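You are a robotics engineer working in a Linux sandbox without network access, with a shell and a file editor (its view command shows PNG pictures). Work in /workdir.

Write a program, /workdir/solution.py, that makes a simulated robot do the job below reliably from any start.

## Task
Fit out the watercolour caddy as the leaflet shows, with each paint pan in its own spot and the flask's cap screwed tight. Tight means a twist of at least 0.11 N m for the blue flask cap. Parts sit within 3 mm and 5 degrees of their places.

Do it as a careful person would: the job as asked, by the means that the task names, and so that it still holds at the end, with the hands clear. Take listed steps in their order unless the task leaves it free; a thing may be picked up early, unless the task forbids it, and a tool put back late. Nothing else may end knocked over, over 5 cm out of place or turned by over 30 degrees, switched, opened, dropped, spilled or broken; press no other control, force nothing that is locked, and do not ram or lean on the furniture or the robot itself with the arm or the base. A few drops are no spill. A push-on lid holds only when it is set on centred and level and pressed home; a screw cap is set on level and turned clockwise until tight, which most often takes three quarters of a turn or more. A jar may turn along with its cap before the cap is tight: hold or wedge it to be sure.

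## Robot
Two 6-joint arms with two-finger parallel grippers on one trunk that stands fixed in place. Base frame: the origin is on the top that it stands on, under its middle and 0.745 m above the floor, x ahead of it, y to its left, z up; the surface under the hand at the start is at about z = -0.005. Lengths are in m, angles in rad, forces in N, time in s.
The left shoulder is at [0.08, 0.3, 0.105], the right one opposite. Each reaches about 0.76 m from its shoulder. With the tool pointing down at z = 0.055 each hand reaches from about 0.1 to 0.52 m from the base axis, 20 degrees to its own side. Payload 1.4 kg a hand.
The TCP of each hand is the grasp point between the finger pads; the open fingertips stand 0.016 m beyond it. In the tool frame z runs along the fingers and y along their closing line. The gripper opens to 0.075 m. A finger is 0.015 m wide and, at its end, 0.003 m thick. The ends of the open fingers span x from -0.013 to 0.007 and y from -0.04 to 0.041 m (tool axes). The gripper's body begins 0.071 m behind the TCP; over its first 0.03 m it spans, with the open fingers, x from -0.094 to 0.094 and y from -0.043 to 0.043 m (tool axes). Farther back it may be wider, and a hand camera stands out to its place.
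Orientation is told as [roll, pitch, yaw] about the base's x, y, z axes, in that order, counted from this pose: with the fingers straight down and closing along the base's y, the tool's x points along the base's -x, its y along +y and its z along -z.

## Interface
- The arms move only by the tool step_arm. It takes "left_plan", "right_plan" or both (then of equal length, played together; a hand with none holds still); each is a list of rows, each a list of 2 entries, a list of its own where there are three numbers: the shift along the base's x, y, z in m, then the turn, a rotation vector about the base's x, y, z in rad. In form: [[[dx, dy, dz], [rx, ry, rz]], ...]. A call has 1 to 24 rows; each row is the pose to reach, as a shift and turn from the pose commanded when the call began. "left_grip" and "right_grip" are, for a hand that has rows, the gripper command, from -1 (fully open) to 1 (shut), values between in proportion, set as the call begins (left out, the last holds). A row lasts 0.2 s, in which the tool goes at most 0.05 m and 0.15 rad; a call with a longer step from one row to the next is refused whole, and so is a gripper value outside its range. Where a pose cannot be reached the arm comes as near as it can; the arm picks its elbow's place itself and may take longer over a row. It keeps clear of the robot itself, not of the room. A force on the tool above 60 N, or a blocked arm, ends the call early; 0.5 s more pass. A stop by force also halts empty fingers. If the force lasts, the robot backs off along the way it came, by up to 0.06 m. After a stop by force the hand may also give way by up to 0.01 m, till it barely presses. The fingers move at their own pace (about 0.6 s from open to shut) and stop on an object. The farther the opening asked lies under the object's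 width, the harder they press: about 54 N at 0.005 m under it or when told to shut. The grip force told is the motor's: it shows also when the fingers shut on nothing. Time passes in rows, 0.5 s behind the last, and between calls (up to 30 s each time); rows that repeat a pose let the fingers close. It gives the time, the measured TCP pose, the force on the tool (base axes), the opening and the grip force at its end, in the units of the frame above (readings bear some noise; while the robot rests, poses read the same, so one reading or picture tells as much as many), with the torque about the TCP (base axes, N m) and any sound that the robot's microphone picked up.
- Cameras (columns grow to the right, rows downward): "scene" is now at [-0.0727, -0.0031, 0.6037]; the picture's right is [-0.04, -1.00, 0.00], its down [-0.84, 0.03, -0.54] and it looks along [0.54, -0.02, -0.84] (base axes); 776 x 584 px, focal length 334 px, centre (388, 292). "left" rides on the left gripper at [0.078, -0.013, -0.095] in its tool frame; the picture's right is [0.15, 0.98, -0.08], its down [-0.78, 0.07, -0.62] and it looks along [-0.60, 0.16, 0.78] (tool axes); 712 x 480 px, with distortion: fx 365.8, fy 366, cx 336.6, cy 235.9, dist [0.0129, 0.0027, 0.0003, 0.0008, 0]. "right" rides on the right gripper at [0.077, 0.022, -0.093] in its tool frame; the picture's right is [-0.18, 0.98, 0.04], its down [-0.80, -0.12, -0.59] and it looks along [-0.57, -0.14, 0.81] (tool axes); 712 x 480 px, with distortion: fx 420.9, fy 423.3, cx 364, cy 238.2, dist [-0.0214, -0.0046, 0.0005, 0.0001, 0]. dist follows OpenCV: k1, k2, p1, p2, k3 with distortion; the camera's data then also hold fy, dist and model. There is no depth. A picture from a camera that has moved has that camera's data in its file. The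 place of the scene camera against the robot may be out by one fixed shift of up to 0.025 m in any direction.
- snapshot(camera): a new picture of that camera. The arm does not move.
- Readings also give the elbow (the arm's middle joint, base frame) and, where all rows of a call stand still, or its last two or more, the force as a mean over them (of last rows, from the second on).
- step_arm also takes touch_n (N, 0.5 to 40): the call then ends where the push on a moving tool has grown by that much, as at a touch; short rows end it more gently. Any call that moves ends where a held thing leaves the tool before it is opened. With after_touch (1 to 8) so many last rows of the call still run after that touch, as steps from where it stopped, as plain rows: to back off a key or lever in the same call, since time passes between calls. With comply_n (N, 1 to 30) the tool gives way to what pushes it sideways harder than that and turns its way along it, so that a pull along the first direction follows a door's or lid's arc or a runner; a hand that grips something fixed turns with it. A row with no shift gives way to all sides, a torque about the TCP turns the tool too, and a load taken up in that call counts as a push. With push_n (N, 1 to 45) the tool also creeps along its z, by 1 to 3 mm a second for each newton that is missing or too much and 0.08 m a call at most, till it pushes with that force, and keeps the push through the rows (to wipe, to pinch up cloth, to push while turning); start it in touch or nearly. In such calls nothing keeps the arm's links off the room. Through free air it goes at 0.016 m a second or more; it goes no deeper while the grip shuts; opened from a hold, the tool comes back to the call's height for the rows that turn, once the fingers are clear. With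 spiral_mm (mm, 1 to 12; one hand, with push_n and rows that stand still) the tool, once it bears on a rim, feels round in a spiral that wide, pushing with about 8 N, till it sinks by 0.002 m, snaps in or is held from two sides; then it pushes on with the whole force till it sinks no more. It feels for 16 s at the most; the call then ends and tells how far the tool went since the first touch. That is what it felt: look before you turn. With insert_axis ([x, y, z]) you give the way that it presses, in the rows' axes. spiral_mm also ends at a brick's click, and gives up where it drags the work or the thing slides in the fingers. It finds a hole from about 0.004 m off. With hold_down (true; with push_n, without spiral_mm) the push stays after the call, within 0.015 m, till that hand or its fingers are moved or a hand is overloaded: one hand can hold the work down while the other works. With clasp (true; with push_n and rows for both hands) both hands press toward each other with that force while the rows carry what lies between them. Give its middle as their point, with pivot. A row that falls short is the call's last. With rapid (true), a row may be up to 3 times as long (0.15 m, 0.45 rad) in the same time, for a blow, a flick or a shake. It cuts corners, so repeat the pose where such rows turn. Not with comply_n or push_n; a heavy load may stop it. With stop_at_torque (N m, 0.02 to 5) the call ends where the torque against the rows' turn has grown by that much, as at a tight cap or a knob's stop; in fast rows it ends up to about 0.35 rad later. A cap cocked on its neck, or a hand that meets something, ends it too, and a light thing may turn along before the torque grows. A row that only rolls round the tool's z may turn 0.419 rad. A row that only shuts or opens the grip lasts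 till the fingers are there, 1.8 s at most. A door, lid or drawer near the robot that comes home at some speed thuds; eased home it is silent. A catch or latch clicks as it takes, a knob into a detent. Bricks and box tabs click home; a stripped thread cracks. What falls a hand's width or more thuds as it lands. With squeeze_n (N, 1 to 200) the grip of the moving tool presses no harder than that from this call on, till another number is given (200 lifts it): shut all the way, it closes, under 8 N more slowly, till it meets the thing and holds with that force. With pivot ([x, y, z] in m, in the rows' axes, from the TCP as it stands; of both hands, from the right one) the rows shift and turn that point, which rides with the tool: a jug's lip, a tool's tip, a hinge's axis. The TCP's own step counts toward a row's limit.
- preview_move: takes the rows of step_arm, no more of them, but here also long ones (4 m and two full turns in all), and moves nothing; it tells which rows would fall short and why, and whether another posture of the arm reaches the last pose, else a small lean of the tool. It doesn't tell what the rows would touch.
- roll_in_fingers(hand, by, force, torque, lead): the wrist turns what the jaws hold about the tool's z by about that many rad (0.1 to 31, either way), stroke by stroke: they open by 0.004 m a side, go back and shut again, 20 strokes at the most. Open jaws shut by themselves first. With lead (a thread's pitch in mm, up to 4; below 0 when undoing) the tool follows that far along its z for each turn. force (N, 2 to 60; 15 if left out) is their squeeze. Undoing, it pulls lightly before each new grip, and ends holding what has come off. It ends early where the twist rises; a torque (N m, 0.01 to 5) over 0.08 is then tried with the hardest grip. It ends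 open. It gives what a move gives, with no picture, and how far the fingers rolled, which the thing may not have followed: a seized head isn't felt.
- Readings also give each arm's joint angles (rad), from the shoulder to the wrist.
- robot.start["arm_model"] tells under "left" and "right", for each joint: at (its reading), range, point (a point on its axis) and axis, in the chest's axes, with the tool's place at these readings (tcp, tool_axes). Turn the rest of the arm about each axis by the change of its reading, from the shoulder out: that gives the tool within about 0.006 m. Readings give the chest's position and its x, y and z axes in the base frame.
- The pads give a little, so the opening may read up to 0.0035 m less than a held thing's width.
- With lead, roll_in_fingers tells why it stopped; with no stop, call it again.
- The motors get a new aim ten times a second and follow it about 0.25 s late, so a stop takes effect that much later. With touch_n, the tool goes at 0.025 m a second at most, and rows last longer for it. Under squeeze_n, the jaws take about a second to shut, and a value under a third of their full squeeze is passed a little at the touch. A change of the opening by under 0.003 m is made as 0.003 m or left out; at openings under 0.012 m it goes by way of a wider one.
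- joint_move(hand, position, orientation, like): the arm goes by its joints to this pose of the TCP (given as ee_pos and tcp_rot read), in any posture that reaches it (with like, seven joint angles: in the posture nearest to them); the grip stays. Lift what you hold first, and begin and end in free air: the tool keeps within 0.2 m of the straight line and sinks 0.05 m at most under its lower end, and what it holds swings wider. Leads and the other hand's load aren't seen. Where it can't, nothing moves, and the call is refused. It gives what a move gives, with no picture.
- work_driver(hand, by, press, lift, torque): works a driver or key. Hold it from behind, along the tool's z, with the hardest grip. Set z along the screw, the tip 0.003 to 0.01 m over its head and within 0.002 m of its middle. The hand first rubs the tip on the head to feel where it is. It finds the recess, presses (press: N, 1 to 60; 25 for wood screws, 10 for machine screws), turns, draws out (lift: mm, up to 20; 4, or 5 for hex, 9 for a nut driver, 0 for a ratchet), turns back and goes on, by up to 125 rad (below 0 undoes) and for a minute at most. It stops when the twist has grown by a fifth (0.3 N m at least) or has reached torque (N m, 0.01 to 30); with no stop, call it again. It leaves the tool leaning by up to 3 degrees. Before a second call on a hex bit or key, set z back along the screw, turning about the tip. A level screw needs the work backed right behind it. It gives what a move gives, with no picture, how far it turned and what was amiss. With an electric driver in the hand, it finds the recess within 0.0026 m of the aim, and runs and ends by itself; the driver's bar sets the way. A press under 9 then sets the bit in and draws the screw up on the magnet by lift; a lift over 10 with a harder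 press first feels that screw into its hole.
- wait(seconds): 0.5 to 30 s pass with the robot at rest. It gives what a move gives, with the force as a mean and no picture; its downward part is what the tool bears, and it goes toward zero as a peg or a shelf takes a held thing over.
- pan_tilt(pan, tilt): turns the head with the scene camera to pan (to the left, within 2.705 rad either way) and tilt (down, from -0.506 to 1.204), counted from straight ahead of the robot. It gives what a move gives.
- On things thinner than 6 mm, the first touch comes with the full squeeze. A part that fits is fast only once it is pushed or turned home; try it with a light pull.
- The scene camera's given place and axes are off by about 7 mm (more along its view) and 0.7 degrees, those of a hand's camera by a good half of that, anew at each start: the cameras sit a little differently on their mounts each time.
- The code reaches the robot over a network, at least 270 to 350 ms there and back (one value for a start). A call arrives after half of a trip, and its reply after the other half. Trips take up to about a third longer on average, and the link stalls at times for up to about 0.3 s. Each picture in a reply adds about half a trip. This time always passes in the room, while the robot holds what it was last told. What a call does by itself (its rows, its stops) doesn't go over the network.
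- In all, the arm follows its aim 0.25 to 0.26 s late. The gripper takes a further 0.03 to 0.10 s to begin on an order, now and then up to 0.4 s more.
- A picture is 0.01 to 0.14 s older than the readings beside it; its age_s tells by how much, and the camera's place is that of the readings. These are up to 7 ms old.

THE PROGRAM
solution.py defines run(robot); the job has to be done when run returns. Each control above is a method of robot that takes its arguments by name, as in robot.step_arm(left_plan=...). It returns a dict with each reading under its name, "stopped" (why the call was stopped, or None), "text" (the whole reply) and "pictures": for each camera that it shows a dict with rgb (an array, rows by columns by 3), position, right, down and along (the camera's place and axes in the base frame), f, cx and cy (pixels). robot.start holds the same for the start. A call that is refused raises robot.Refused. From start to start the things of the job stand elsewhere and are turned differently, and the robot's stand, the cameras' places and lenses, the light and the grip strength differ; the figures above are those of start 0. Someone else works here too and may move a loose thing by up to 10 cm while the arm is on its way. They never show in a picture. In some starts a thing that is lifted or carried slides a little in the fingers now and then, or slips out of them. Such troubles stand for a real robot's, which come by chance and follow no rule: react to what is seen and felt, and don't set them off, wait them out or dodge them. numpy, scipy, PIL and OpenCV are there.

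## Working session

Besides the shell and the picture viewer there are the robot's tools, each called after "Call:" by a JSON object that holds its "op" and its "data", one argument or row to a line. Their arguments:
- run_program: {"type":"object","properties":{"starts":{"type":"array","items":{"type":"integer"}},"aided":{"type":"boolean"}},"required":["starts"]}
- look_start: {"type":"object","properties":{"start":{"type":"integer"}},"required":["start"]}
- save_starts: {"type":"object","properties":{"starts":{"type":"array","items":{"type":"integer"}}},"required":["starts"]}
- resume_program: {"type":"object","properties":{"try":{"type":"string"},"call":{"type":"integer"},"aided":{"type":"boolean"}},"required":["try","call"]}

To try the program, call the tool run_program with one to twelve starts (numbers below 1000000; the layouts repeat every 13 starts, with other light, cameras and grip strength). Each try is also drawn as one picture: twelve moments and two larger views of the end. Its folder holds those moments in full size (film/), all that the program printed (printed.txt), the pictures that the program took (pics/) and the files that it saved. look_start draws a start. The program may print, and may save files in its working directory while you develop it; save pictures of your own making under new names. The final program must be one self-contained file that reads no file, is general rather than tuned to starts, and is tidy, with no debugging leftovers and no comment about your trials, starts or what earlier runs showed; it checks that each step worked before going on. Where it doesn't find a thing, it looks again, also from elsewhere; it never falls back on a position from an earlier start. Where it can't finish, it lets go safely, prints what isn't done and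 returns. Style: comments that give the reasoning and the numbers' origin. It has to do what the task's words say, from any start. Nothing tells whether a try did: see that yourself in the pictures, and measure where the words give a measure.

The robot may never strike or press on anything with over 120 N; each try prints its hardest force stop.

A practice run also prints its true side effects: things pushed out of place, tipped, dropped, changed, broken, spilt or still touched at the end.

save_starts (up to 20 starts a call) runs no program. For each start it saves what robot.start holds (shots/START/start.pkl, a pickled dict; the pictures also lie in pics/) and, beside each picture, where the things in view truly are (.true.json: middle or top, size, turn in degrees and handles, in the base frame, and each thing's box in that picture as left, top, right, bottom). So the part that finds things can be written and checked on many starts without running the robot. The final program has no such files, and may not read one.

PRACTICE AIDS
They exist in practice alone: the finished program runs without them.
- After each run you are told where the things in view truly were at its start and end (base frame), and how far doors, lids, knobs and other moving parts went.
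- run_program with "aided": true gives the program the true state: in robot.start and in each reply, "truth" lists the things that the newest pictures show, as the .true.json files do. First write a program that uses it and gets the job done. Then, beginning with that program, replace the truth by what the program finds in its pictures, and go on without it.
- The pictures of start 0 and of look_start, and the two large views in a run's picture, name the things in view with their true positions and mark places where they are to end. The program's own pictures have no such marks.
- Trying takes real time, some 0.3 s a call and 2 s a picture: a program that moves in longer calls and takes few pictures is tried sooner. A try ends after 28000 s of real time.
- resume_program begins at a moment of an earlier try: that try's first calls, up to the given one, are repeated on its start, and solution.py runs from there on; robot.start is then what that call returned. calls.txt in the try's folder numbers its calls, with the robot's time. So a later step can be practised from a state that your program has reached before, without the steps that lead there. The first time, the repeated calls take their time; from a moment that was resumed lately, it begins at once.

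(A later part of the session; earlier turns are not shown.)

View /workdir/v/m0.jpg

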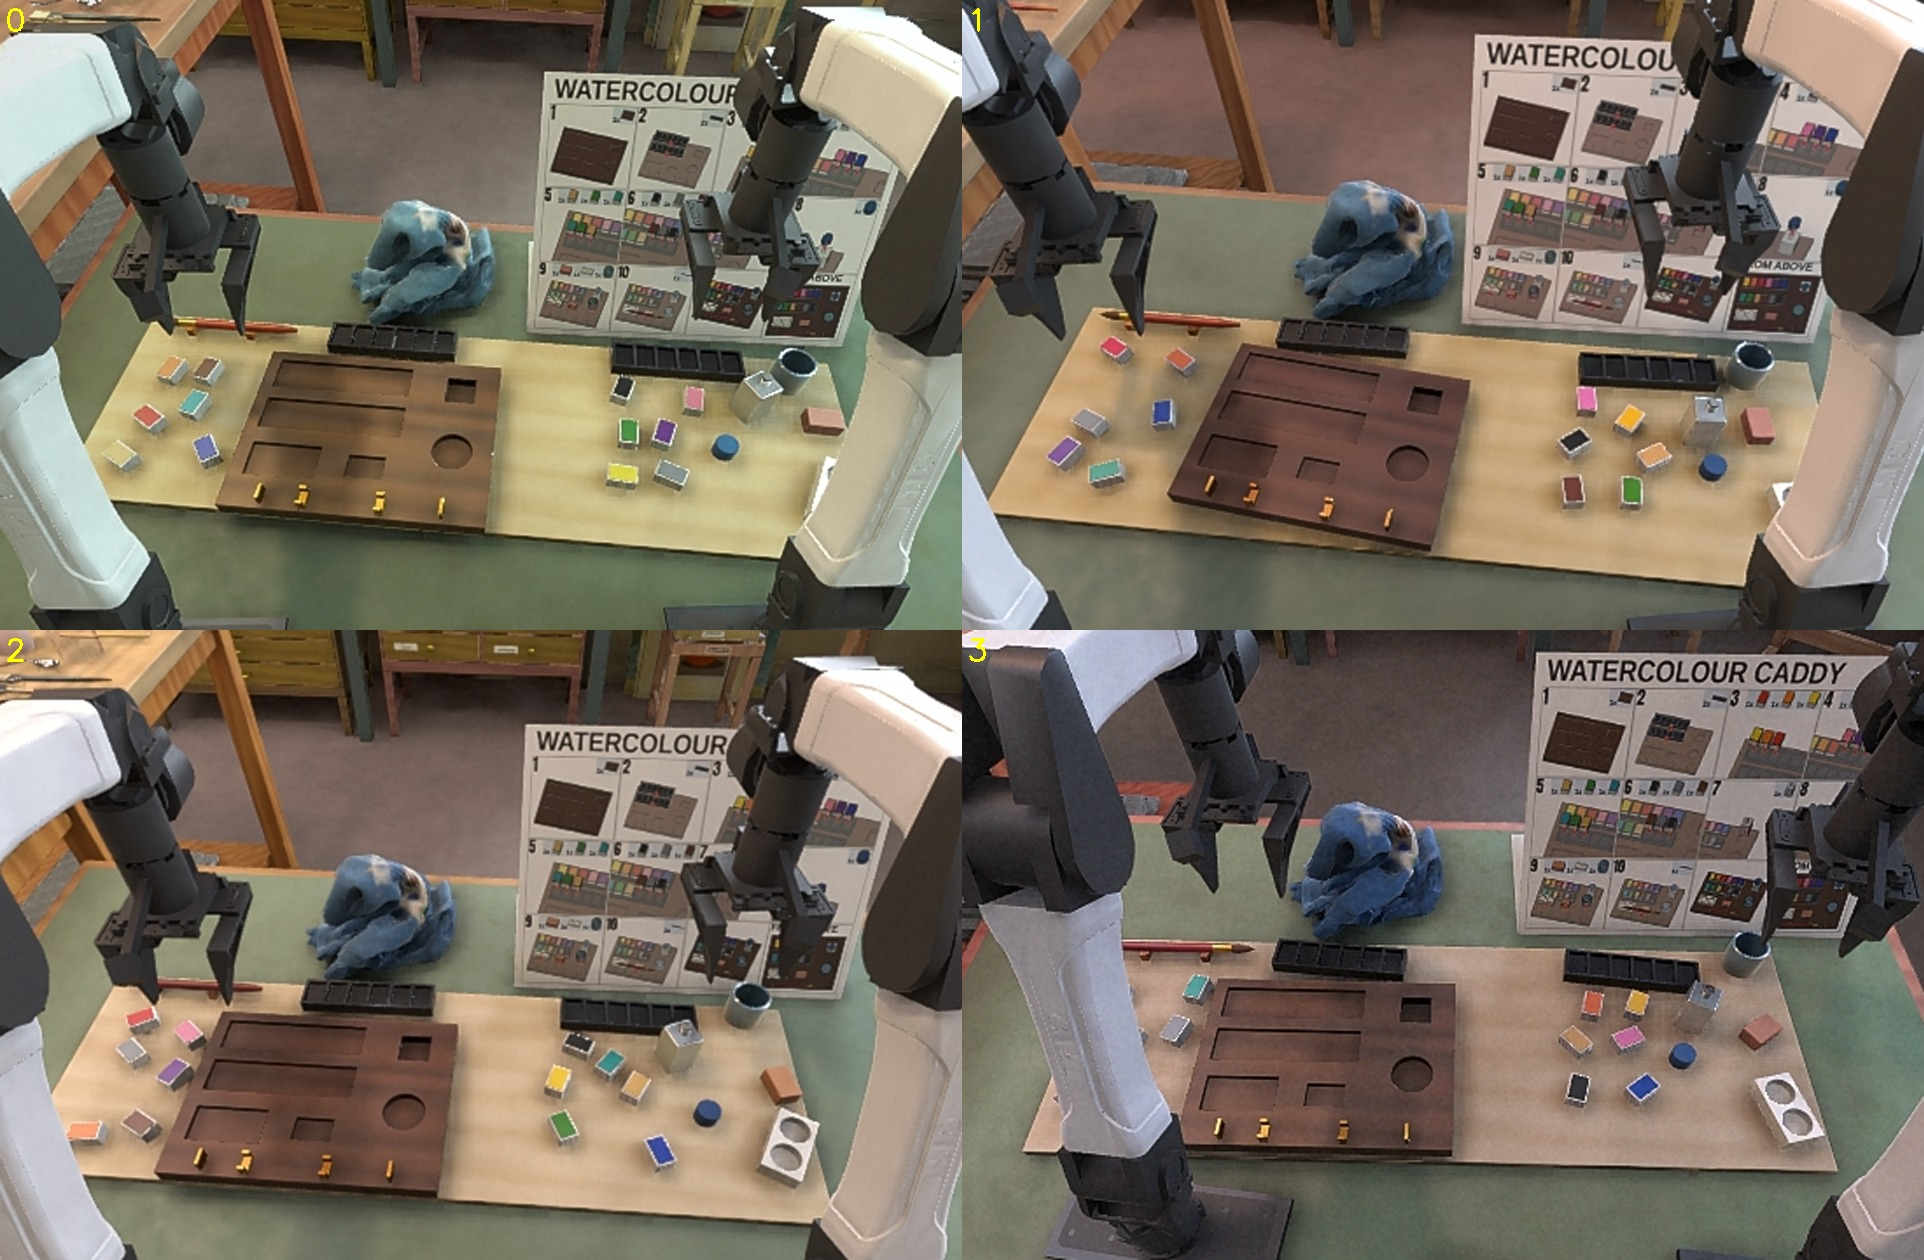

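View /workdir/v/m4.jpg

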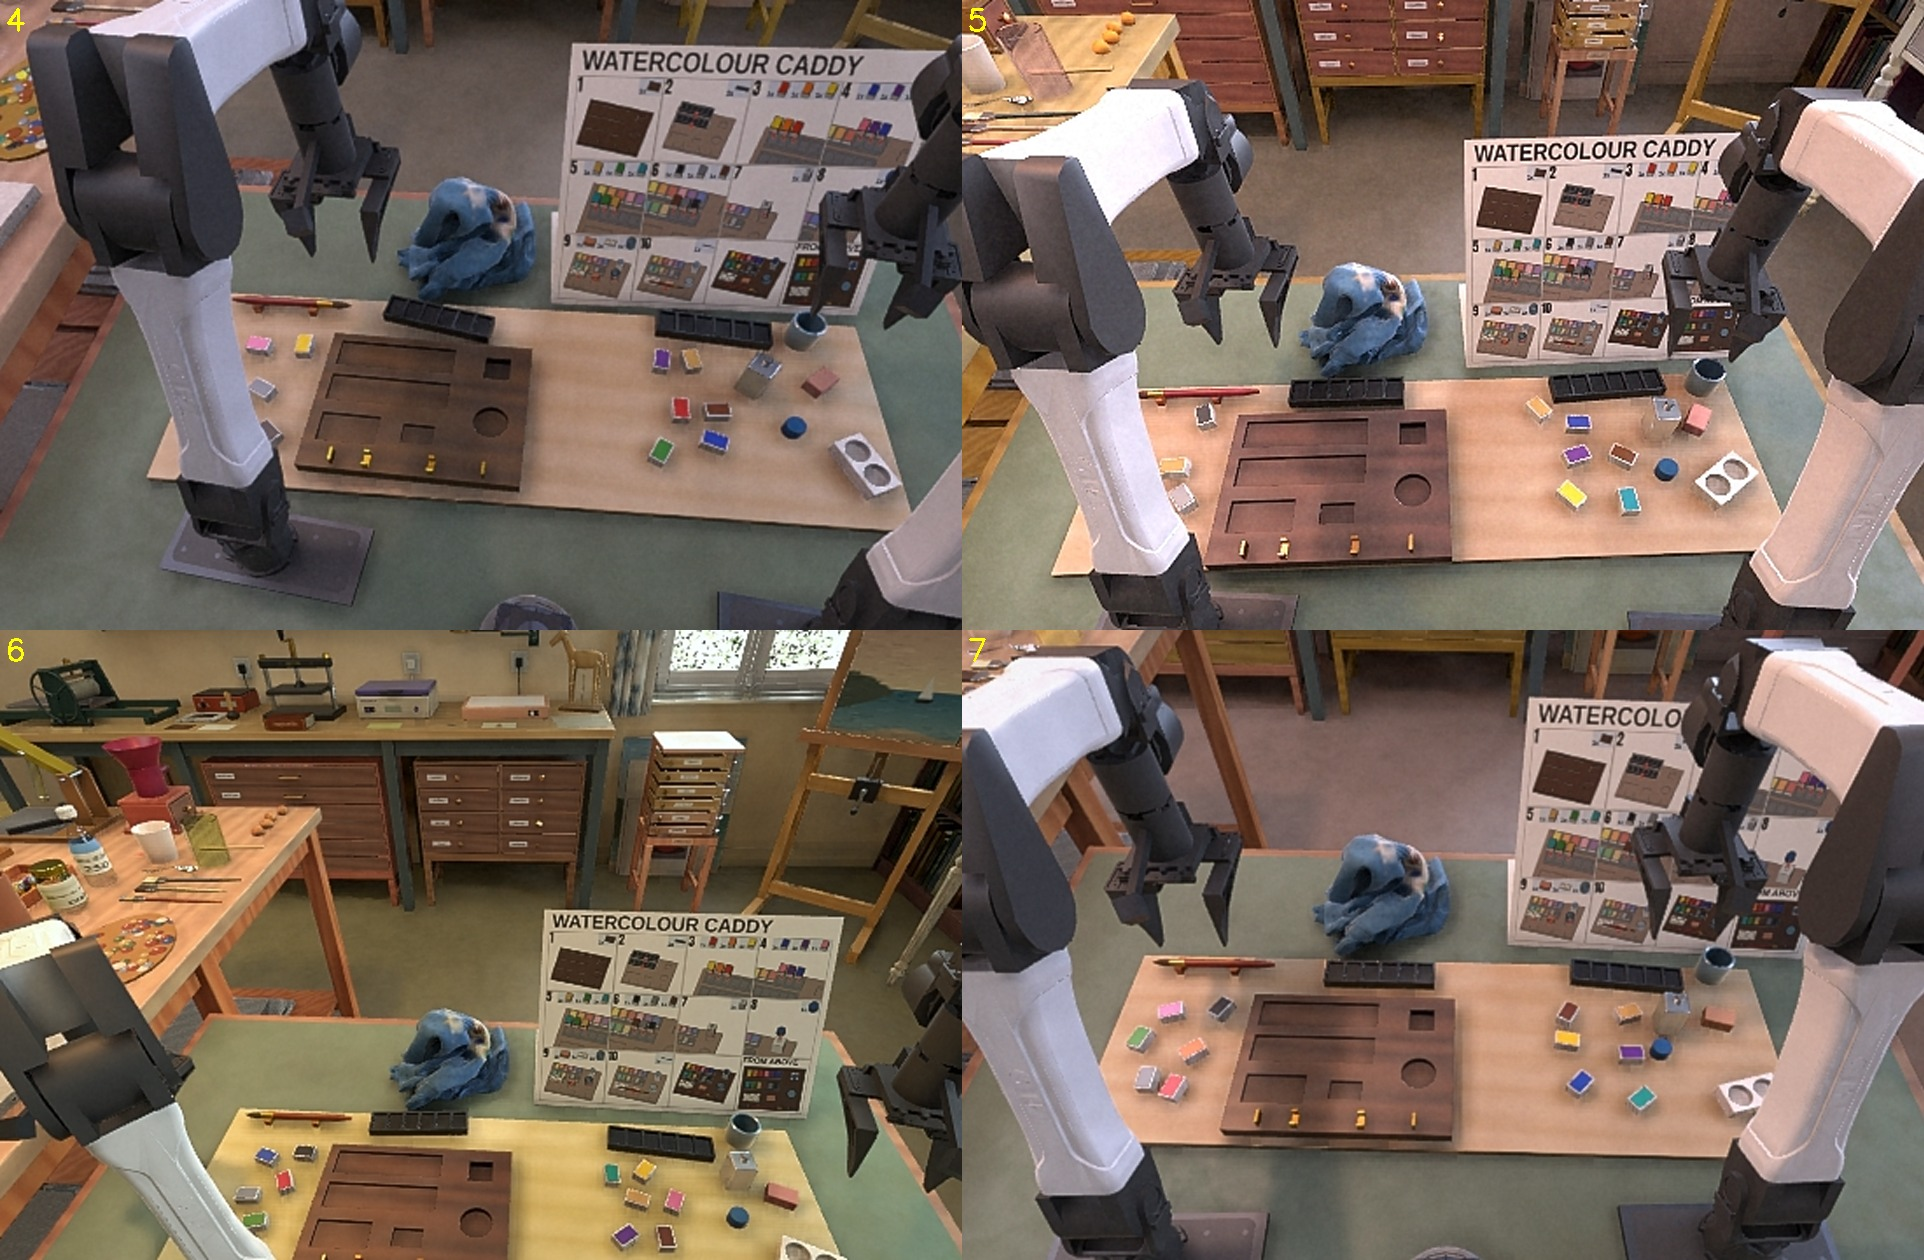

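View /workdir/v/m8.jpg

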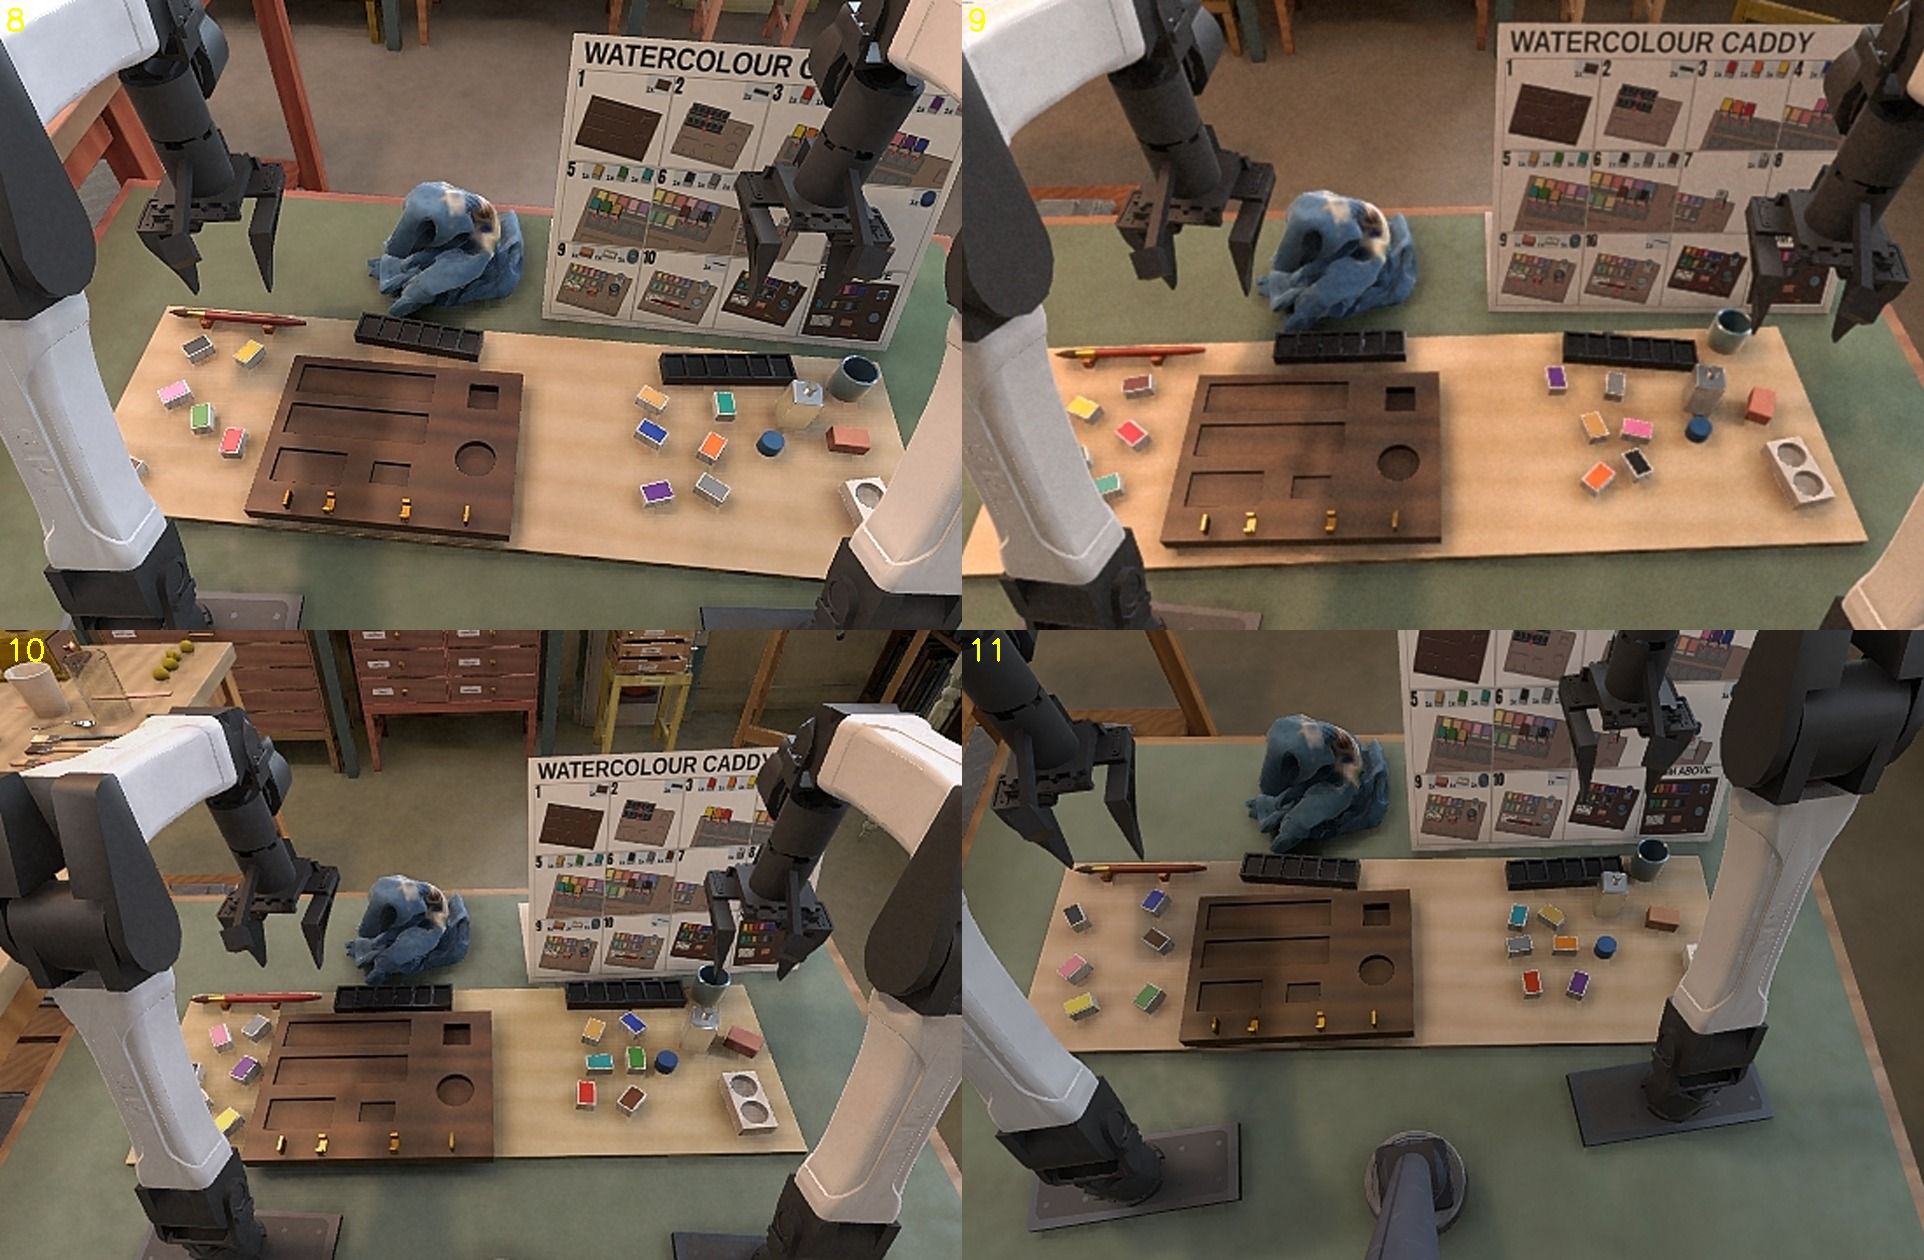

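```bash
cd /workdir; python3 -c "
import json,pickle,numpy as np
np.set_printoptions(precision=3,suppress=True,linewidth=200)
for i in range(20):
    s=pickle.load(open(f'shots/{i}/start.pkl','rb'))
    T={}
    for n in ['scene','left','right']:
        d=json.load(open(f'shots/{i}/pics/000_{n}.true.json'))
        for t in d['things']: T[t['name']+str(t['centre'])]=t
    p=s['pictures']
    print(i,'L',s['left_ee_pos'],'R',s['right_ee_pos'],s.get('head pan, tilt'),p['scene']['position'],p['scene']['f'],p['left']['f'],p['right']['f'],p['scene']['rgb'].shape,p['left']['rgb'].shape)
    seen=set()
    for t in T.values():
        k=t['name'] if 'paint' not in t['name'] else 'pan'
        if k in seen and 'rack' not in k: continue
        seen.add(k)
        print('     ',t['name'],t['centre'],t['size'],t['yaw'],t['foot_top_z'])
" | head -150
```

```text
0 L [0.3926, 0.2947, 0.116] R [0.3976, -0.2939, 0.1206] [-0.035, 1.002] [-0.073 -0.003  0.604] 333.6 365.8 420.9 (584, 776, 3) (480, 712, 3)
      walnut watercolour caddy [0.305, 0.12, 0.024] [0.289, 0.217, 0.035] -97.0 [0.007, 0.042]
      black pan rack [0.453, 0.102, 0.015] [0.165, 0.041, 0.016] 83.0 [0.007, 0.023]
      black pan rack [0.409, -0.26, 0.015] [0.165, 0.041, 0.016] 83.0 [0.007, 0.023]
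      yellow paint pan [0.245, -0.165, 0.015] [0.022, 0.033, 0.016] -11.0 [0.007, 0.023]
      square water flask [0.337, -0.334, 0.04] [0.035, 0.035, 0.066] -154.0 [0.007, 0.073]
1 L [0.3981, 0.2943, 0.1155] R [0.3974, -0.295, 0.1212] [-0.094, 1.007] [-0.073 -0.008  0.603] 372.0 413.8 423.3 (584, 776, 3) (480, 712, 3)
      walnut watercolour caddy [0.313, 0.084, 0.018] [0.267, 0.2, 0.032] -107.0 [0.002, 0.034]
      black pan rack [0.454, 0.068, 0.01] [0.152, 0.038, 0.015] 79.0 [0.002, 0.017]
      black pan rack [0.373, -0.273, 0.01] [0.152, 0.038, 0.015] 81.0 [0.002, 0.017]
      yellow paint pan [0.309, -0.237, 0.01] [0.02, 0.03, 0.015] 47.0 [0.002, 0.017]
      square water flask [0.289, -0.306, 0.033] [0.032, 0.032, 0.061] 79.0 [0.002, 0.063]
2 L [0.3982, 0.2953, 0.1106] R [0.3999, -0.2943, 0.1196] [-0.038, 0.965] [-0.069 -0.003  0.607] 349.4 383.2 426.4 (584, 776, 3) (480, 712, 3)
      walnut watercolour caddy [0.327, 0.17, 0.019] [0.287, 0.216, 0.035] -96.0 [0.002, 0.037]
      black pan rack [0.475, 0.127, 0.01] [0.164, 0.041, 0.016] 84.0 [0.002, 0.018]
      black pan rack [0.43, -0.192, 0.01] [0.164, 0.041, 0.016] 83.0 [0.002, 0.018]
      yellow paint pan [0.338, -0.096, 0.01] [0.022, 0.033, 0.016] -115.0 [0.002, 0.018]
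      square water flask [0.368, -0.236, 0.035] [0.035, 0.035, 0.066] 17.0 [0.002, 0.067]
3 L [0.3991, 0.2942, 0.1211] R [0.3949, -0.2947, 0.1268] [0.127, 1.045] [-0.077  0.011  0.6  ] 351.1 375.8 433.7 (584, 776, 3) (480, 712, 3)
      walnut watercolour caddy [0.253, 0.187, 0.018] [0.279, 0.209, 0.034] -84.0 [0.001, 0.035]
      black pan rack [0.398, 0.205, 0.009] [0.159, 0.04, 0.016] 92.0 [0.001, 0.017]
      black pan rack [0.427, -0.146, 0.009] [0.159, 0.04, 0.016] -90.0 [0.001, 0.017]
      yellow paint pan [0.376, -0.152, 0.009] [0.021, 0.032, 0.016] -105.0 [0.001, 0.017]
      square water flask [0.368, -0.215, 0.033] [0.034, 0.034, 0.064] 70.0 [0.001, 0.065]
      small rinsing cup [0.462, -0.28, 0.02] [0.044, 0.044, 0.038] 60.0 [0.001, 0.039]
      twin mixing dish [0.26, -0.305, 0.01] [0.076, 0.04, 0.018] 21.0 [0.001, 0.019]
      pink block eraser [0.358, -0.291, 0.01] [0.04, 0.026, 0.018] -48.0 [0.001, 0.019]
4 L [0.3974, 0.2947, 0.1239] R [0.3981, -0.2949, 0.1282] [0.187, 1.063] [-0.08   0.015  0.599] 321.7 353.1 448.0 (584, 776, 3) (480, 712, 3)
      walnut watercolour caddy [0.259, 0.173, 0.021] [0.261, 0.196, 0.032] -86.0 [0.005, 0.037]
      black pan rack [0.403, 0.183, 0.013] [0.149, 0.037, 0.015] 85.0 [0.005, 0.02]
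      black pan rack [0.449, -0.18, 0.013] [0.149, 0.037, 0.015] 91.0 [0.005, 0.02]
      yellow paint pan [0.326, 0.347, 0.013] [0.02, 0.03, 0.015] -82.0 [0.005, 0.02]
      square water flask [0.368, -0.228, 0.035] [0.032, 0.032, 0.06] -121.0 [0.005, 0.065]
      small rinsing cup [0.457, -0.293, 0.023] [0.041, 0.041, 0.035] -118.0 [0.005, 0.041]
      twin mixing dish [0.274, -0.348, 0.014] [0.071, 0.037, 0.017] -149.0 [0.005, 0.022]
5 L [0.3991, 0.294, 0.1152] R [0.3982, -0.2938, 0.1202] [0.051, 1.002] [-0.073  0.004  0.604] 291.8 350.4 363.2 (584, 776, 3) (480, 712, 3)
      walnut watercolour caddy [0.24, 0.164, 0.025] [0.284, 0.213, 0.035] -85.0 [0.008, 0.042]
      black pan rack [0.39, 0.174, 0.016] [0.162, 0.041, 0.016] 95.0 [0.008, 0.024]
      black pan rack [0.42, -0.199, 0.016] [0.162, 0.041, 0.016] 98.0 [0.008, 0.024]
      yellow paint pan [0.237, -0.133, 0.016] [0.021, 0.032, 0.016] 136.0 [0.008, 0.024]
      square water flask [0.349, -0.258, 0.04] [0.035, 0.035, 0.065] 0.0 [0.008, 0.073]
      small rinsing cup [0.431, -0.337, 0.027] [0.045, 0.045, 0.039] 77.0 [0.008, 0.046]
      twin mixing dish [0.269, -0.331, 0.017] [0.077, 0.041, 0.018] -50.0 [0.008, 0.026]
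      pink block eraser [0.363, -0.317, 0.017] [0.041, 0.026, 0.018] -28.0 [0.008, 0.026]
6 L [0.2012, 0.6244, 0.1116] R [0.3976, -0.2948, 0.1204] [0.283, 0.778] [-0.059  0.029  0.625] 299.4 362.1 400.1 (584, 776, 3) (480, 712, 3)
      walnut watercolour caddy [0.259, 0.251, 0.018] [0.261, 0.196, 0.032] -77.0 [0.002, 0.034]
      black pan rack [0.405, 0.296, 0.01] [0.149, 0.037, 0.015] 106.0 [0.002, 0.017]
      black pan rack [0.464, -0.057, 0.01] [0.149, 0.037, 0.015] 97.0 [0.002, 0.017]
      yellow paint pan [0.407, -0.039, 0.01] [0.02, 0.03, 0.015] 66.0 [0.002, 0.017]
      square water flask [0.431, -0.158, 0.032] [0.032, 0.032, 0.06] 16.0 [0.002, 0.062]
7 L [0.3978, 0.2949, 0.1154] R [0.3981, -0.2953, 0.1198] [-0.033, 1.011] [-0.073 -0.003  0.603] 320.9 415.0 408.3 (584, 776, 3) (480, 712, 3)
      walnut watercolour caddy [0.281, 0.116, 0.019] [0.261, 0.196, 0.032] -93.0 [0.003, 0.035]
      black pan rack [0.424, 0.081, 0.011] [0.149, 0.037, 0.015] -92.0 [0.003, 0.018]
      black pan rack [0.416, -0.253, 0.011] [0.149, 0.037, 0.015] 82.0 [0.003, 0.018]
      yellow paint pan [0.311, -0.158, 0.011] [0.02, 0.03, 0.015] -12.0 [0.003, 0.018]
      square water flask [0.338, -0.291, 0.033] [0.032, 0.032, 0.06] -8.0 [0.003, 0.063]
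8 L [0.3973, 0.2941, 0.1158] R [0.3981, -0.2937, 0.1203] [0.03, 1.03] [-0.075  0.003  0.601] 350.8 372.6 426.4 (584, 776, 3) (480, 712, 3)
      walnut watercolour caddy [0.265, 0.118, 0.022] [0.263, 0.197, 0.032] -94.0 [0.006, 0.038]
      black pan rack [0.414, 0.104, 0.014] [0.15, 0.038, 0.015] -100.0 [0.006, 0.021]
      black pan rack [0.377, -0.257, 0.014] [0.15, 0.038, 0.015] 91.0 [0.006, 0.021]
      yellow paint pan [0.38, 0.3, 0.014] [0.02, 0.03, 0.015] 61.0 [0.006, 0.021]
      square water flask [0.315, -0.318, 0.036] [0.032, 0.032, 0.06] -99.0 [0.006, 0.066]
9 L [0.3968, 0.2946, 0.1236] R [0.3977, -0.2942, 0.1213] [0.106, 1.004] [-0.073  0.009  0.604] 367.0 383.8 449.4 (584, 776, 3) (480, 712, 3)
      walnut watercolour caddy [0.266, 0.175, 0.023] [0.265, 0.199, 0.032] -83.0 [0.007, 0.039]
      black pan rack [0.414, 0.175, 0.014] [0.151, 0.038, 0.015] 98.0 [0.007, 0.022]
      black pan rack [0.441, -0.157, 0.014] [0.151, 0.038, 0.015] 91.0 [0.007, 0.022]
      yellow paint pan [0.296, 0.433, 0.014] [0.02, 0.03, 0.015] -18.0 [0.007, 0.022]
      square water flask [0.379, -0.229, 0.037] [0.032, 0.032, 0.061] 85.0 [0.007, 0.067]
      small rinsing cup [0.473, -0.271, 0.025] [0.042, 0.042, 0.036] 169.0 [0.007, 0.043]
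10 L [0.3973, 0.2947, 0.116] R [0.3977, -0.2939, 0.121] [0.047, 0.974] [-0.07   0.004  0.606] 301.1 387.0 412.1 (584, 776, 3) (480, 712, 3)
      walnut watercolour caddy [0.275, 0.174, 0.02] [0.302, 0.226, 0.037] -86.0 [0.001, 0.038]
      black pan rack [0.425, 0.176, 0.01] [0.172, 0.043, 0.017] 94.0 [0.001, 0.019]
      black pan rack [0.448, -0.163, 0.01] [0.172, 0.043, 0.017] -86.0 [0.001, 0.019]
      yellow paint pan [0.206, 0.356, 0.01] [0.023, 0.034, 0.017] 58.0 [0.001, 0.019]
      square water flask [0.369, -0.253, 0.036] [0.037, 0.037, 0.069] 74.0 [0.001, 0.07]
11 L [0.3974, 0.2946, 0.1151] R [0.398, -0.2949, 0.1203] [-0.15, 1.201] [-0.093 -0.01   0.588] 306.2 419.6 425.6 (584, 776, 3) (480, 712, 3)
      walnut watercolour caddy [0.287, 0.103, 0.018] [0.269, 0.202, 0.033] -96.0 [0.001, 0.034]
      black pan rack [0.434, 0.098, 0.009] [0.154, 0.038, 0.015] 77.0 [0.001, 0.017]
      black pan rack [0.378, -0.248, 0.009] [0.154, 0.038, 0.015] 85.0 [0.001, 0.017]
      yellow paint pan [0.27, 0.368, 0.009] [0.02, 0.031, 0.015] -161.0 [0.001, 0.017]
      square water flask [0.32, -0.29, 0.032] [0.033, 0.033, 0.062] -103.0 [0.001, 0.063]
12 L [0.3978, 0.2944, 0.1157] R [0.398, -0.2948, 0.1203] [-0.002, 1.021] [-0.074 -0.     0.602] 370.1 352.5 377.7 (584, 776, 3) (480, 712, 3)
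      walnut watercolour caddy [0.256, 0.143, 0.026] [0.273, 0.205, 0.033] -91.0 [0.01, 0.043]
      black pan rack [0.396, 0.165, 0.017] [0.156, 0.039, 0.016] 86.0 [0.01, 0.025]
      black pan rack [0.396, -0.24, 0.017] [0.156, 0.039, 0.016] 81.0 [0.01, 0.025]
      orange paint pan [0.344, -0.146, 0.017] [0.02, 0.031, 0.016] -96.0 [0.01, 0.025]
      square water flask [0.324, -0.263, 0.041] [0.033, 0.033, 0.062] -40.0 [0.01, 0.072]
      small rinsing cup [0.41, -0.358, 0.028] [0.043, 0.043, 0.037] 81.0 [0.01, 0.047]
13 L [0.3922, 0.2947, 0.116] R [0.3978, -0.2939, 0.1206] [-0.033, 0.963] [-0.069 -0.003  0.607] 315.9 375.5 422.0 (584, 776, 3) (480, 712, 3)
      walnut watercolour caddy [0.305, 0.12, 0.024] [0.289, 0.217, 0.035] -97.0 [0.007, 0.042]
      black pan rack [0.453, 0.102, 0.015] [0.165, 0.041, 0.016] 83.0 [0.007, 0.023]
      black pan rack [0.409, -0.26, 0.015] [0.165, 0.041, 0.016] 83.0 [0.007, 0.023]
      yellow paint pan [0.245, -0.165, 0.015] [0.022, 0.033, 0.016] -11.0 [0.007, 0.023]
      square water flask [0.337, -0.334, 0.04] [0.035, 0.035, 0.066] -154.0 [0.007, 0.073]
14 L [0.398, 0.2945, 0.1154] R [0.3975, -0.295, 0.1213] [-0.065, 0.888] [-0.063 -0.006  0.614] 311.5 403.0 431.9 (584, 776, 3) (480, 712, 3)
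      walnut watercolour caddy [0.313, 0.084, 0.018] [0.267, 0.2, 0.032] -107.0 [0.002, 0.034]
      black pan rack [0.454, 0.068, 0.01] [0.152, 0.038, 0.015] 79.0 [0.002, 0.017]
      black pan rack [0.373, -0.273, 0.01] [0.152, 0.038, 0.015] 81.0 [0.002, 0.017]
      yellow paint pan [0.309, -0.237, 0.01] [0.02, 0.03, 0.015] 47.0 [0.002, 0.017]
      square water flask [0.289, -0.306, 0.033] [0.032, 0.032, 0.061] 79.0 [0.002, 0.063]
15 L [0.3981, 0.2954, 0.1109] R [0.3999, -0.2946, 0.1195] [0.063, 0.934] [-0.067  0.006  0.61 ] 361.1 361.2 379.6 (584, 776, 3) (480, 712, 3)
      walnut watercolour caddy [0.327, 0.17, 0.019] [0.287, 0.216, 0.035] -96.0 [0.002, 0.037]
      black pan rack [0.475, 0.127, 0.01] [0.164, 0.041, 0.016] 84.0 [0.002, 0.018]
      black pan rack [0.43, -0.192, 0.01] [0.164, 0.041, 0.016] 83.0 [0.002, 0.018]
      yellow paint pan [0.338, -0.096, 0.01] [0.022, 0.033, 0.016] -115.0 [0.002, 0.018]
      square water flask [0.368, -0.236, 0.035] [0.035, 0.035, 0.066] 17.0 [0.002, 0.067]
16 L [0.3989, 0.2943, 0.121] R [0.3946, -0.2945, 0.1267] [0.073, 1.052] [-0.077  0.006  0.599] 337.2 381.1 400.4 (584, 776, 3) (480, 712, 3)
      walnut watercolour caddy [0.253, 0.187, 0.018] [0.279, 0.209, 0.034] -84.0 [0.001, 0.035]
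      black pan rack [0.398, 0.205, 0.009] [0.159, 0.04, 0.016] 92.0 [0.001, 0.017]
      black pan rack [0.427, -0.146, 0.009] [0.159, 0.04, 0.016] -90.0 [0.001, 0.017]
      yellow paint pan [0.376, -0.152, 0.009] [0.021, 0.032, 0.016] -105.0 [0.001, 0.017]
      square water flask [0.368, -0.215, 0.033] [0.034, 0.034, 0.064] 70.0 [0.001, 0.065]
      small rinsing cup [0.462, -0.28, 0.02] [0.044, 0.044, 0.038] 60.0 [0.001, 0.039]
      twin mixing dish [0.26, -0.305, 0.01] [0.076, 0.04, 0.018] 21.0 [0.001, 0.019]
      pink block eraser [0.358, -0.291, 0.01] [0.04, 0.026, 0.018] -48.0 [0.001, 0.019]
17 L [0.3972, 0.2947, 0.1239] R [0.3978, -0.2948, 0.1282] [0.065, 0.998] [-0.072  0.006  0.604] 389.0 369.0 408.0 (584, 776, 3) (480, 712, 3)
      walnut watercolour caddy [0.259, 0.173, 0.021] [0.261, 0.196, 0.032] -86.0 [0.005, 0.037]
      black pan rack [0.403, 0.183, 0.013] [0.149, 0.037, 0.015] 85.0 [0.005, 0.02]
      black pan rack [0.449, -0.18, 0.013] [0.149, 0.037, 0.015] 91.0 [0.005, 0.02]
      yellow paint pan [0.326, 0.347, 0.013] [0.02, 0.03, 0.015] -82.0 [0.005, 0.02]
      square water flask [0.368, -0.228, 0.035] [0.032, 0.032, 0.06] -121.0 [0.005, 0.065]
      small rinsing cup [0.457, -0.293, 0.023] [0.041, 0.041, 0.035] -118.0 [0.005, 0.041]
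      twin mixing dish [0.274, -0.348, 0.014] [0.071, 0.037, 0.017] -149.0 [0.005, 0.022]
18 L [0.399, 0.2942, 0.1151] R [0.398, -0.2935, 0.1204] [0.094, 1.056] [-0.078  0.008  0.599] 312.4 376.1 347.0 (584, 776, 3) (480, 712, 3)
      walnut watercolour caddy [0.24, 0.164, 0.025] [0.284, 0.213, 0.035] -85.0 [0.008, 0.042]
      black pan rack [0.39, 0.174, 0.016] [0.162, 0.041, 0.016] 95.0 [0.008, 0.024]
      black pan rack [0.42, -0.199, 0.016] [0.162, 0.041, 0.016] 98.0 [0.008, 0.024]
      yellow paint pan [0.237, -0.133, 0.016] [0.021, 0.032, 0.016] 136.0 [0.008, 0.024]
      square water flask [0.349, -0.258, 0.04] [0.035, 0.035, 0.065] 0.0 [0.008, 0.073]
      small rinsing cup [0.431, -0.337, 0.027] [0.045, 0.045, 0.039] 77.0 [0.008, 0.046]
      twin mixing dish [0.269, -0.331, 0.017] [0.077, 0.041, 0.018] -50.0 [0.008, 0.026]
      pink block eraser [0.363, -0.317, 0.017] [0.041, 0.026, 0.018] -28.0 [0.008, 0.026]
19 L [0.2011, 0.6243, 0.1116] R [0.3976, -0.2947, 0.1203] [0.188, 1.005] [-0.074  0.016  0.603] 294.2 414.9 432.0 (584, 776, 3) (480, 712, 3)
      walnut watercolour caddy [0.259, 0.251, 0.018] [0.261, 0.196, 0.032] -77.0 [0.002, 0.034]
      black pan rack [0.405, 0.296, 0.01] [0.149, 0.037, 0.015] 106.0 [0.002, 0.017]
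      black pan rack [0.464, -0.057, 0.01] [0.149, 0.037, 0.015] 97.0 [0.002, 0.017]
      yellow paint pan [0.407, -0.039, 0.01] [0.02, 0.03, 0.015] 66.0 [0.002, 0.017]
      square water flask [0.431, -0.158, 0.032] [0.032, 0.032, 0.06] 16.0 [0.002, 0.062]
      small rinsing cup [0.511, -0.169, 0.02] [0.041, 0.041, 0.035] 174.0 [0.002, 0.038]
```

```bash
cd /workdir; cat > solution.py <<'EOF'
import numpy as np, time, pickle, os
from scipy.spatial.transform import Rotation as Rot
R0=np.diag([-1.,1,-1])
def rot(rpy): return Rot.from_euler('xyz',rpy).as_matrix()@R0
def run(robot):
    print(os.getcwd(), [m for m in dir(robot) if not m.startswith('_')])
    st=[robot.start]
    def pose(h): return np.array(st[0][h+'_ee_pos']), rot(st[0][h+'_tcp_rot'])
    def go(h,p,rpy,**kw):
        p0,Ra=pose(h); d=np.array(p)-p0; w=Rot.from_matrix(rot(rpy)@Ra.T).as_rotvec()
        n=int(max(1,np.ceil(np.linalg.norm(d)/0.03),np.ceil(np.linalg.norm(w)/0.12)))
        rows=[[list(d*(i+1)/n),list(w*(i+1)/n)] for i in range(n)]
        t=time.time()
        r=robot.step_arm(**{h+'_plan':rows},**kw); st[0]=r
        print('----',time.time()-t,list(r.keys()),list(r.get('pictures',{}).keys()));print(r['text'])
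        return r
    log=[]
    def snap(c):
        t=time.time()
        r=robot.snapshot(camera=c); print('snap',time.time()-t,r['text'],list(r.keys()));
        log.append({k:(v if k!='pictures' else {a:dict(b) for a,b in v.items()}) for k,v in r.items()})
    go('right',[0.36,-0.22,0.25],[0,0,0]); snap('right')
    go('right',[0.40,-0.22,0.22],[0,-0.5,0]); snap('right')
    go('right',[0.43,-0.26,0.16],[0,-0.5,0]); snap('right')
    go('right',[0.43,-0.16,0.16],[0,-0.5,0]); snap('right')
    go('right',[0.43,-0.16,0.25],[0,-0.5,0]); snap('right')
    go('right',[0.43,-0.28,0.25],[0,-0.5,0]); snap('right')
    go('right',[0.25,-0.25,0.2],[0,0.3,0]); snap('right')
    go('left',[0.25,0.18,0.2],[0,0.3,0]); snap('left')
    go('left',[0.22,0.18,0.12],[0,0.0,0]); snap('left')
    go('left',[0.25,0.38,0.15],[0,0.0,0]); snap('left')
    snap('scene')
    pickle.dump(log,open('log.pkl','wb'))
EOF
```

```text
(no output)
```

Call:
{"op": "run_program", "data": {
  "starts": [3],
  "aided": true
}}

```text
start 3: the program ran to its end; ended at 23 s after 21 calls; force stops 0; side effects: none; picture: runs/003_start3/film.png
truly, at the start (base frame, m): walnut watercolour caddy middle [0.253, 0.187, 0.018], turned -84.0 degrees; black pan rack middle [0.398, 0.205, 0.009], turned 92.0 degrees; black pan rack middle [0.427, -0.146, 0.009], turned -90.0 degrees; yellow paint pan middle [0.376, -0.152, 0.009], turned -105.0 degrees; orange paint pan middle [0.369, -0.1, 0.009], turned -97.0 degrees; pink paint pan middle [0.327, -0.141, 0.009], turned 31.0 degrees; blue paint pan middle [0.265, -0.155, 0.009], turned 44.0 degrees; teal paint pan middle [0.331, 0.362, 0.009], turned -95.0 degrees; green paint pan middle [0.259, 0.417, 0.009], turned -17.0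 degrees; beige paint pan middle [0.316, -0.083, 0.009], turned 137.0 degrees; grey paint pan middle [0.271, 0.366, 0.009], turned 78.0 degrees; black paint pan middle [0.255, -0.087, 0.009], turned 81.0 degrees; square water flask middle [0.368, -0.215, 0.033], turned 70.0 degrees; small rinsing cup middle [0.462, -0.28, 0.02], turned 60.0 degrees; twin mixing dish middle [0.26, -0.305, 0.01], turned 21.0 degrees; pink block eraser middle [0.358, -0.291, 0.01], turned -48.0 degrees
truly, at the end (base frame, m): walnut watercolour caddy middle [0.253, 0.187, 0.018], turned -84.0 degrees; black pan rack middle [0.398, 0.205, 0.009], turned 92.0 degrees; black pan rack middle [0.427, -0.146, 0.009], turned -90.0 degrees; yellow paint pan middle [0.376, -0.152, 0.009], turned -105.0 degrees; orange paint pan middle [0.369, -0.1, 0.009], turned -97.0 degrees; red paint pan middle [0.174, 0.377, 0.009], turned -120.0 degrees; pink paint pan middle [0.327, -0.141, 0.009], turned 31.0 degrees; purple paint pan middle [0.312, 0.453, 0.009], turned -176.0 degrees; blue paint pan middle [0.265, -0.155, 0.009], turned 44.0 degrees; teal paint pan middle [0.331, 0.362, 0.009], turned -95.0 degrees; green paint pan middle [0.259, 0.417, 0.009], turned -17.0 degrees; beige paint pan middle [0.316, -0.083, 0.009], turned 137.0 degrees; grey paint pan middle [0.271, 0.366, 0.009], turned 78.0 degrees; black paint pan middle [0.255, -0.087, 0.009], turned 81.0 degrees; square water flask middle [0.368, -0.215, 0.033], turned 70.0 degrees; small rinsing cup middle [0.462, -0.28, 0.02], turned 60.0 degrees
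t_opening', 'right_grasp_force', 'right_joint angles', 'right_elbow', "left joints allow a turn about the tool's z of", 'chest position', 'chest axes', 'head pan, tilt', 'truth', 'pictures'] []
time_s: 19.0
left_ee_pos: [0.2147, 0.1773, 0.1237]
left_tcp_rot: [-0.005, 0.021, 0.0]
left_wrist_force: [2.0, 0.6, 0.3]
left_moment: [-0.01, 0.02, -0.02]
left_opening: 0.075
left_grasp_force: 0.1
left_joint angles: [0.543, -0.133, 0.0, 1.958, 1.332, 1.555, 0.545]
left_elbow: [0.0469, 0.308, 0.3671]
right_ee_pos: [0.3818, -0.2735, 0.2325]
right_tcp_rot: [-0.02, -0.276, 0.005]
right_wrist_force: [0.8, 0.2, 0.7]
right_moment: [-0.02, -0.04, -0.03]
right_opening: 0.075
right_grasp_force: 0.1
right_joint angles: [0.093, 0.208, 0.0, 1.141, 1.52, 1.614, 0.084]
right_elbow: [0.1339, -0.2931, 0.3629]
left joints allow a turn about the tool's z of: [2.793, -1.571]
chest position: [-0.0001, 0.0001, 0.1051]
chest axes: [[1.0, 0.0, 0.0], [0.0, 1.0, 0.0], [0.0, 0.0, 1.0]]
head pan, tilt: [0.127, 1.045]
snap 1.5628581047058105 taken ['stopped', 'text', 'taken', 'truth', 'pictures']
---- 2.251757860183716 ['stopped', 'text', 'time_s', 'left_ee_pos', 'left_tcp_rot', 'left_wrist_force', 'left_moment', 'left_opening', 'left_grasp_force', 'left_joint angles', 'left_elbow', 'right_ee_pos', 'right_tcp_rot', 'right_wrist_force', 'right_moment', 'right_opening', 'right_grasp_force', 'right_joint angles', 'right_elbow', "left joints allow a turn about the tool's z of", 'chest position', 'chest axes', 'head pan, tilt', 'truth', 'pictures'] []
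time_s: 21.8
left_ee_pos: [0.2501, 0.3781, 0.1491]
left_tcp_rot: [0.005, -0.028, 0.011]
left_wrist_force: [-1.1, -1.3, -0.8]
left_moment: [-0.02, -0.02, 0.01]
left_opening: 0.075
left_grasp_force: 0.1
left_joint angles: [-0.326, -0.119, 0.0, 1.836, 1.395, 1.567, -0.316]
left_elbow: [0.0501, 0.296, 0.367]
right_ee_pos: [0.3819, -0.2735, 0.2325]
right_tcp_rot: [-0.02, -0.276, 0.005]
right_wrist_force: [1.4, -0.1, 0.3]
right_moment: [-0.04, -0.02, -0.03]
right_opening: 0.075
right_grasp_force: 0.1
right_joint angles: [0.093, 0.208, 0.0, 1.141, 1.52, 1.614, 0.084]
right_elbow: [0.1339, -0.2931, 0.3629]
left joints allow a turn about the tool's z of: [1.745, -2.618]
chest position: [-0.0001, 0.0001, 0.1051]
chest axes: [[1.0, 0.0, 0.0], [0.0, 1.0, 0.0], [0.0, 0.0, 1.0]]
head pan, tilt: [0.127, 1.045]
snap 1.2089941501617432 taken ['stopped', 'text', 'taken', 'truth', 'pictures']
snap 1.4845519065856934 taken ['stopped', 'text', 'taken', 'truth', 'pictures']
```

```bash
cd /workdir; ls -R runs/003_start3 | head -60; cat runs/003_start3/calls.txt | cut -c1-250; grep -E "right_ee_pos|right_tcp|^----|snap|Refused|short|workdir|tmp" runs/003_start3/printed.txt | cut -c1-130 | head -50; head -1 runs/003_start3/printed.txt
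```

```text
runs/003_start3:
calls.txt
film
film.png
log.pkl
pics
printed.txt
solution.py

runs/003_start3/film:
00_0s.png
01_0s.png
02_6s.png
03_6s.png
04_12s.png
05_12s.png
06_19s.png
07_19s.png
08_23s.png
09_23s.png
10_23s.png
11_23s.png

runs/003_start3/pics:
000_left.json
000_left.png
000_right.json
000_right.png
000_scene.json
000_scene.png
002_right.json
002_right.png
004_right.json
004_right.png
007_right.json
007_right.png
009_right.json
009_right.png
011_right.json
011_right.png
014_right.json
014_right.png
016_right.json
016_right.png
018_left.json
018_left.png
021_left.json
021_left.png
023_left.json
023_left.png
024_scene.json
024_scene.png
1 1.1 s step_arm
2 1.5 s snapshot
3 3.5 s step_arm
4 3.9 s snapshot
5 5.5 s step_arm
6 5.8 s snapshot
7 7.7 s step_arm
8 8.1 s snapshot
9 9.9 s step_arm
10 10.3 s snapshot
11 12.1 s step_arm
12 12.6 s snapshot
13 14.3 s step_arm
14 14.7 s snapshot
15 16.4 s step_arm
16 16.7 s snapshot
17 19.0 s step_arm
18 19.4 s snapshot
19 21.8 s step_arm
20 22.2 s snapshot
21 22.8 s snapshot
/workdir/runs/003_start3 ['Refused', 'start']
---- 1.110785722732544 ['stopped', 'text', 'time_s', 'left_ee_pos', 'left_tcp_rot', 'left_wrist_force', 'left_moment', 'left_openi
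right_ee_pos: [0.3869, -0.2793, 0.1435]
right_tcp_rot: [0.012, 0.037, 0.01]
right hand out of reach, approached as far as the arm can: row 2 (row 2: joint 4 at its end (1 is at the shoulder); short by 0.029
snap 1.23836350440979 taken ['stopped', 'text', 'taken', 'truth', 'pictures']
---- 1.8768212795257568 ['stopped', 'text', 'time_s', 'left_ee_pos', 'left_tcp_rot', 'left_wrist_force', 'left_moment', 'left_open
right_ee_pos: [0.3996, -0.221, 0.2277]
right_tcp_rot: [0.01, -0.499, 0.002]
snap 1.8474252223968506 taken ['stopped', 'text', 'taken', 'truth', 'pictures']
---- 1.4136309623718262 ['stopped', 'text', 'time_s', 'left_ee_pos', 'left_tcp_rot', 'left_wrist_force', 'left_moment', 'left_open
right_ee_pos: [0.43, -0.2614, 0.1656]
right_tcp_rot: [-0.014, -0.53, -0.008]
snap 1.5453705787658691 taken ['stopped', 'text', 'taken', 'truth', 'pictures']
---- 1.7517733573913574 ['stopped', 'text', 'time_s', 'left_ee_pos', 'left_tcp_rot', 'left_wrist_force', 'left_moment', 'left_open
right_ee_pos: [0.43, -0.1563, 0.1565]
right_tcp_rot: [0.016, -0.487, 0.0]
snap 1.3078453540802002 taken ['stopped', 'text', 'taken', 'truth', 'pictures']
---- 1.6196389198303223 ['stopped', 'text', 'time_s', 'left_ee_pos', 'left_tcp_rot', 'left_wrist_force', 'left_moment', 'left_open
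right_ee_pos: [0.4278, -0.1605, 0.2494]
right_tcp_rot: [0.002, -0.501, 0.002]
snap 1.2580020427703857 taken ['stopped', 'text', 'taken', 'truth', 'pictures']
---- 1.62900710105896 ['stopped', 'text', 'time_s', 'left_ee_pos', 'left_tcp_rot', 'left_wrist_force', 'left_moment', 'left_openin
right_ee_pos: [0.4337, -0.2839, 0.2462]
right_tcp_rot: [-0.019, -0.484, -0.005]
snap 1.8198604583740234 taken ['stopped', 'text', 'taken', 'truth', 'pictures']
---- 1.47822904586792 ['stopped', 'text', 'time_s', 'left_ee_pos', 'left_tcp_rot', 'left_wrist_force', 'left_moment', 'left_openin
right_ee_pos: [0.3819, -0.2735, 0.2325]
right_tcp_rot: [-0.02, -0.276, 0.005]
right hand out of reach, approached as far as the arm can: row 3 (row 3: joint 4 at its end (1 is at the shoulder); short by 0.024
snap 1.4826984405517578 taken ['stopped', 'text', 'taken', 'truth', 'pictures']
---- 1.4993171691894531 ['stopped', 'text', 'time_s', 'left_ee_pos', 'left_tcp_rot', 'left_wrist_force', 'left_moment', 'left_open
left hand out of reach, approached as far as the arm can: row 3 (row 3: joint 4 at its end (1 is at the shoulder); short by 0.019 
right_ee_pos: [0.3818, -0.2735, 0.2325]
right_tcp_rot: [-0.02, -0.276, 0.005]
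snap 1.2222192287445068 taken ['stopped', 'text', 'taken', 'truth', 'pictures']
---- 2.1244707107543945 ['stopped', 'text', 'time_s', 'left_ee_pos', 'left_tcp_rot', 'left_wrist_force', 'left_moment', 'left_open
right_ee_pos: [0.3818, -0.2735, 0.2325]
right_tcp_rot: [-0.02, -0.276, 0.005]
snap 1.5628581047058105 taken ['stopped', 'text', 'taken', 'truth', 'pictures']
---- 2.251757860183716 ['stopped', 'text', 'time_s', 'left_ee_pos', 'left_tcp_rot', 'left_wrist_force', 'left_moment', 'left_openi
right_ee_pos: [0.3819, -0.2735, 0.2325]
right_tcp_rot: [-0.02, -0.276, 0.005]
snap 1.2089941501617432 taken ['stopped', 'text', 'taken', 'truth', 'pictures']
snap 1.4845519065856934 taken ['stopped', 'text', 'taken', 'truth', 'pictures']
/workdir/runs/003_start3 ['Refused', 'start']
```

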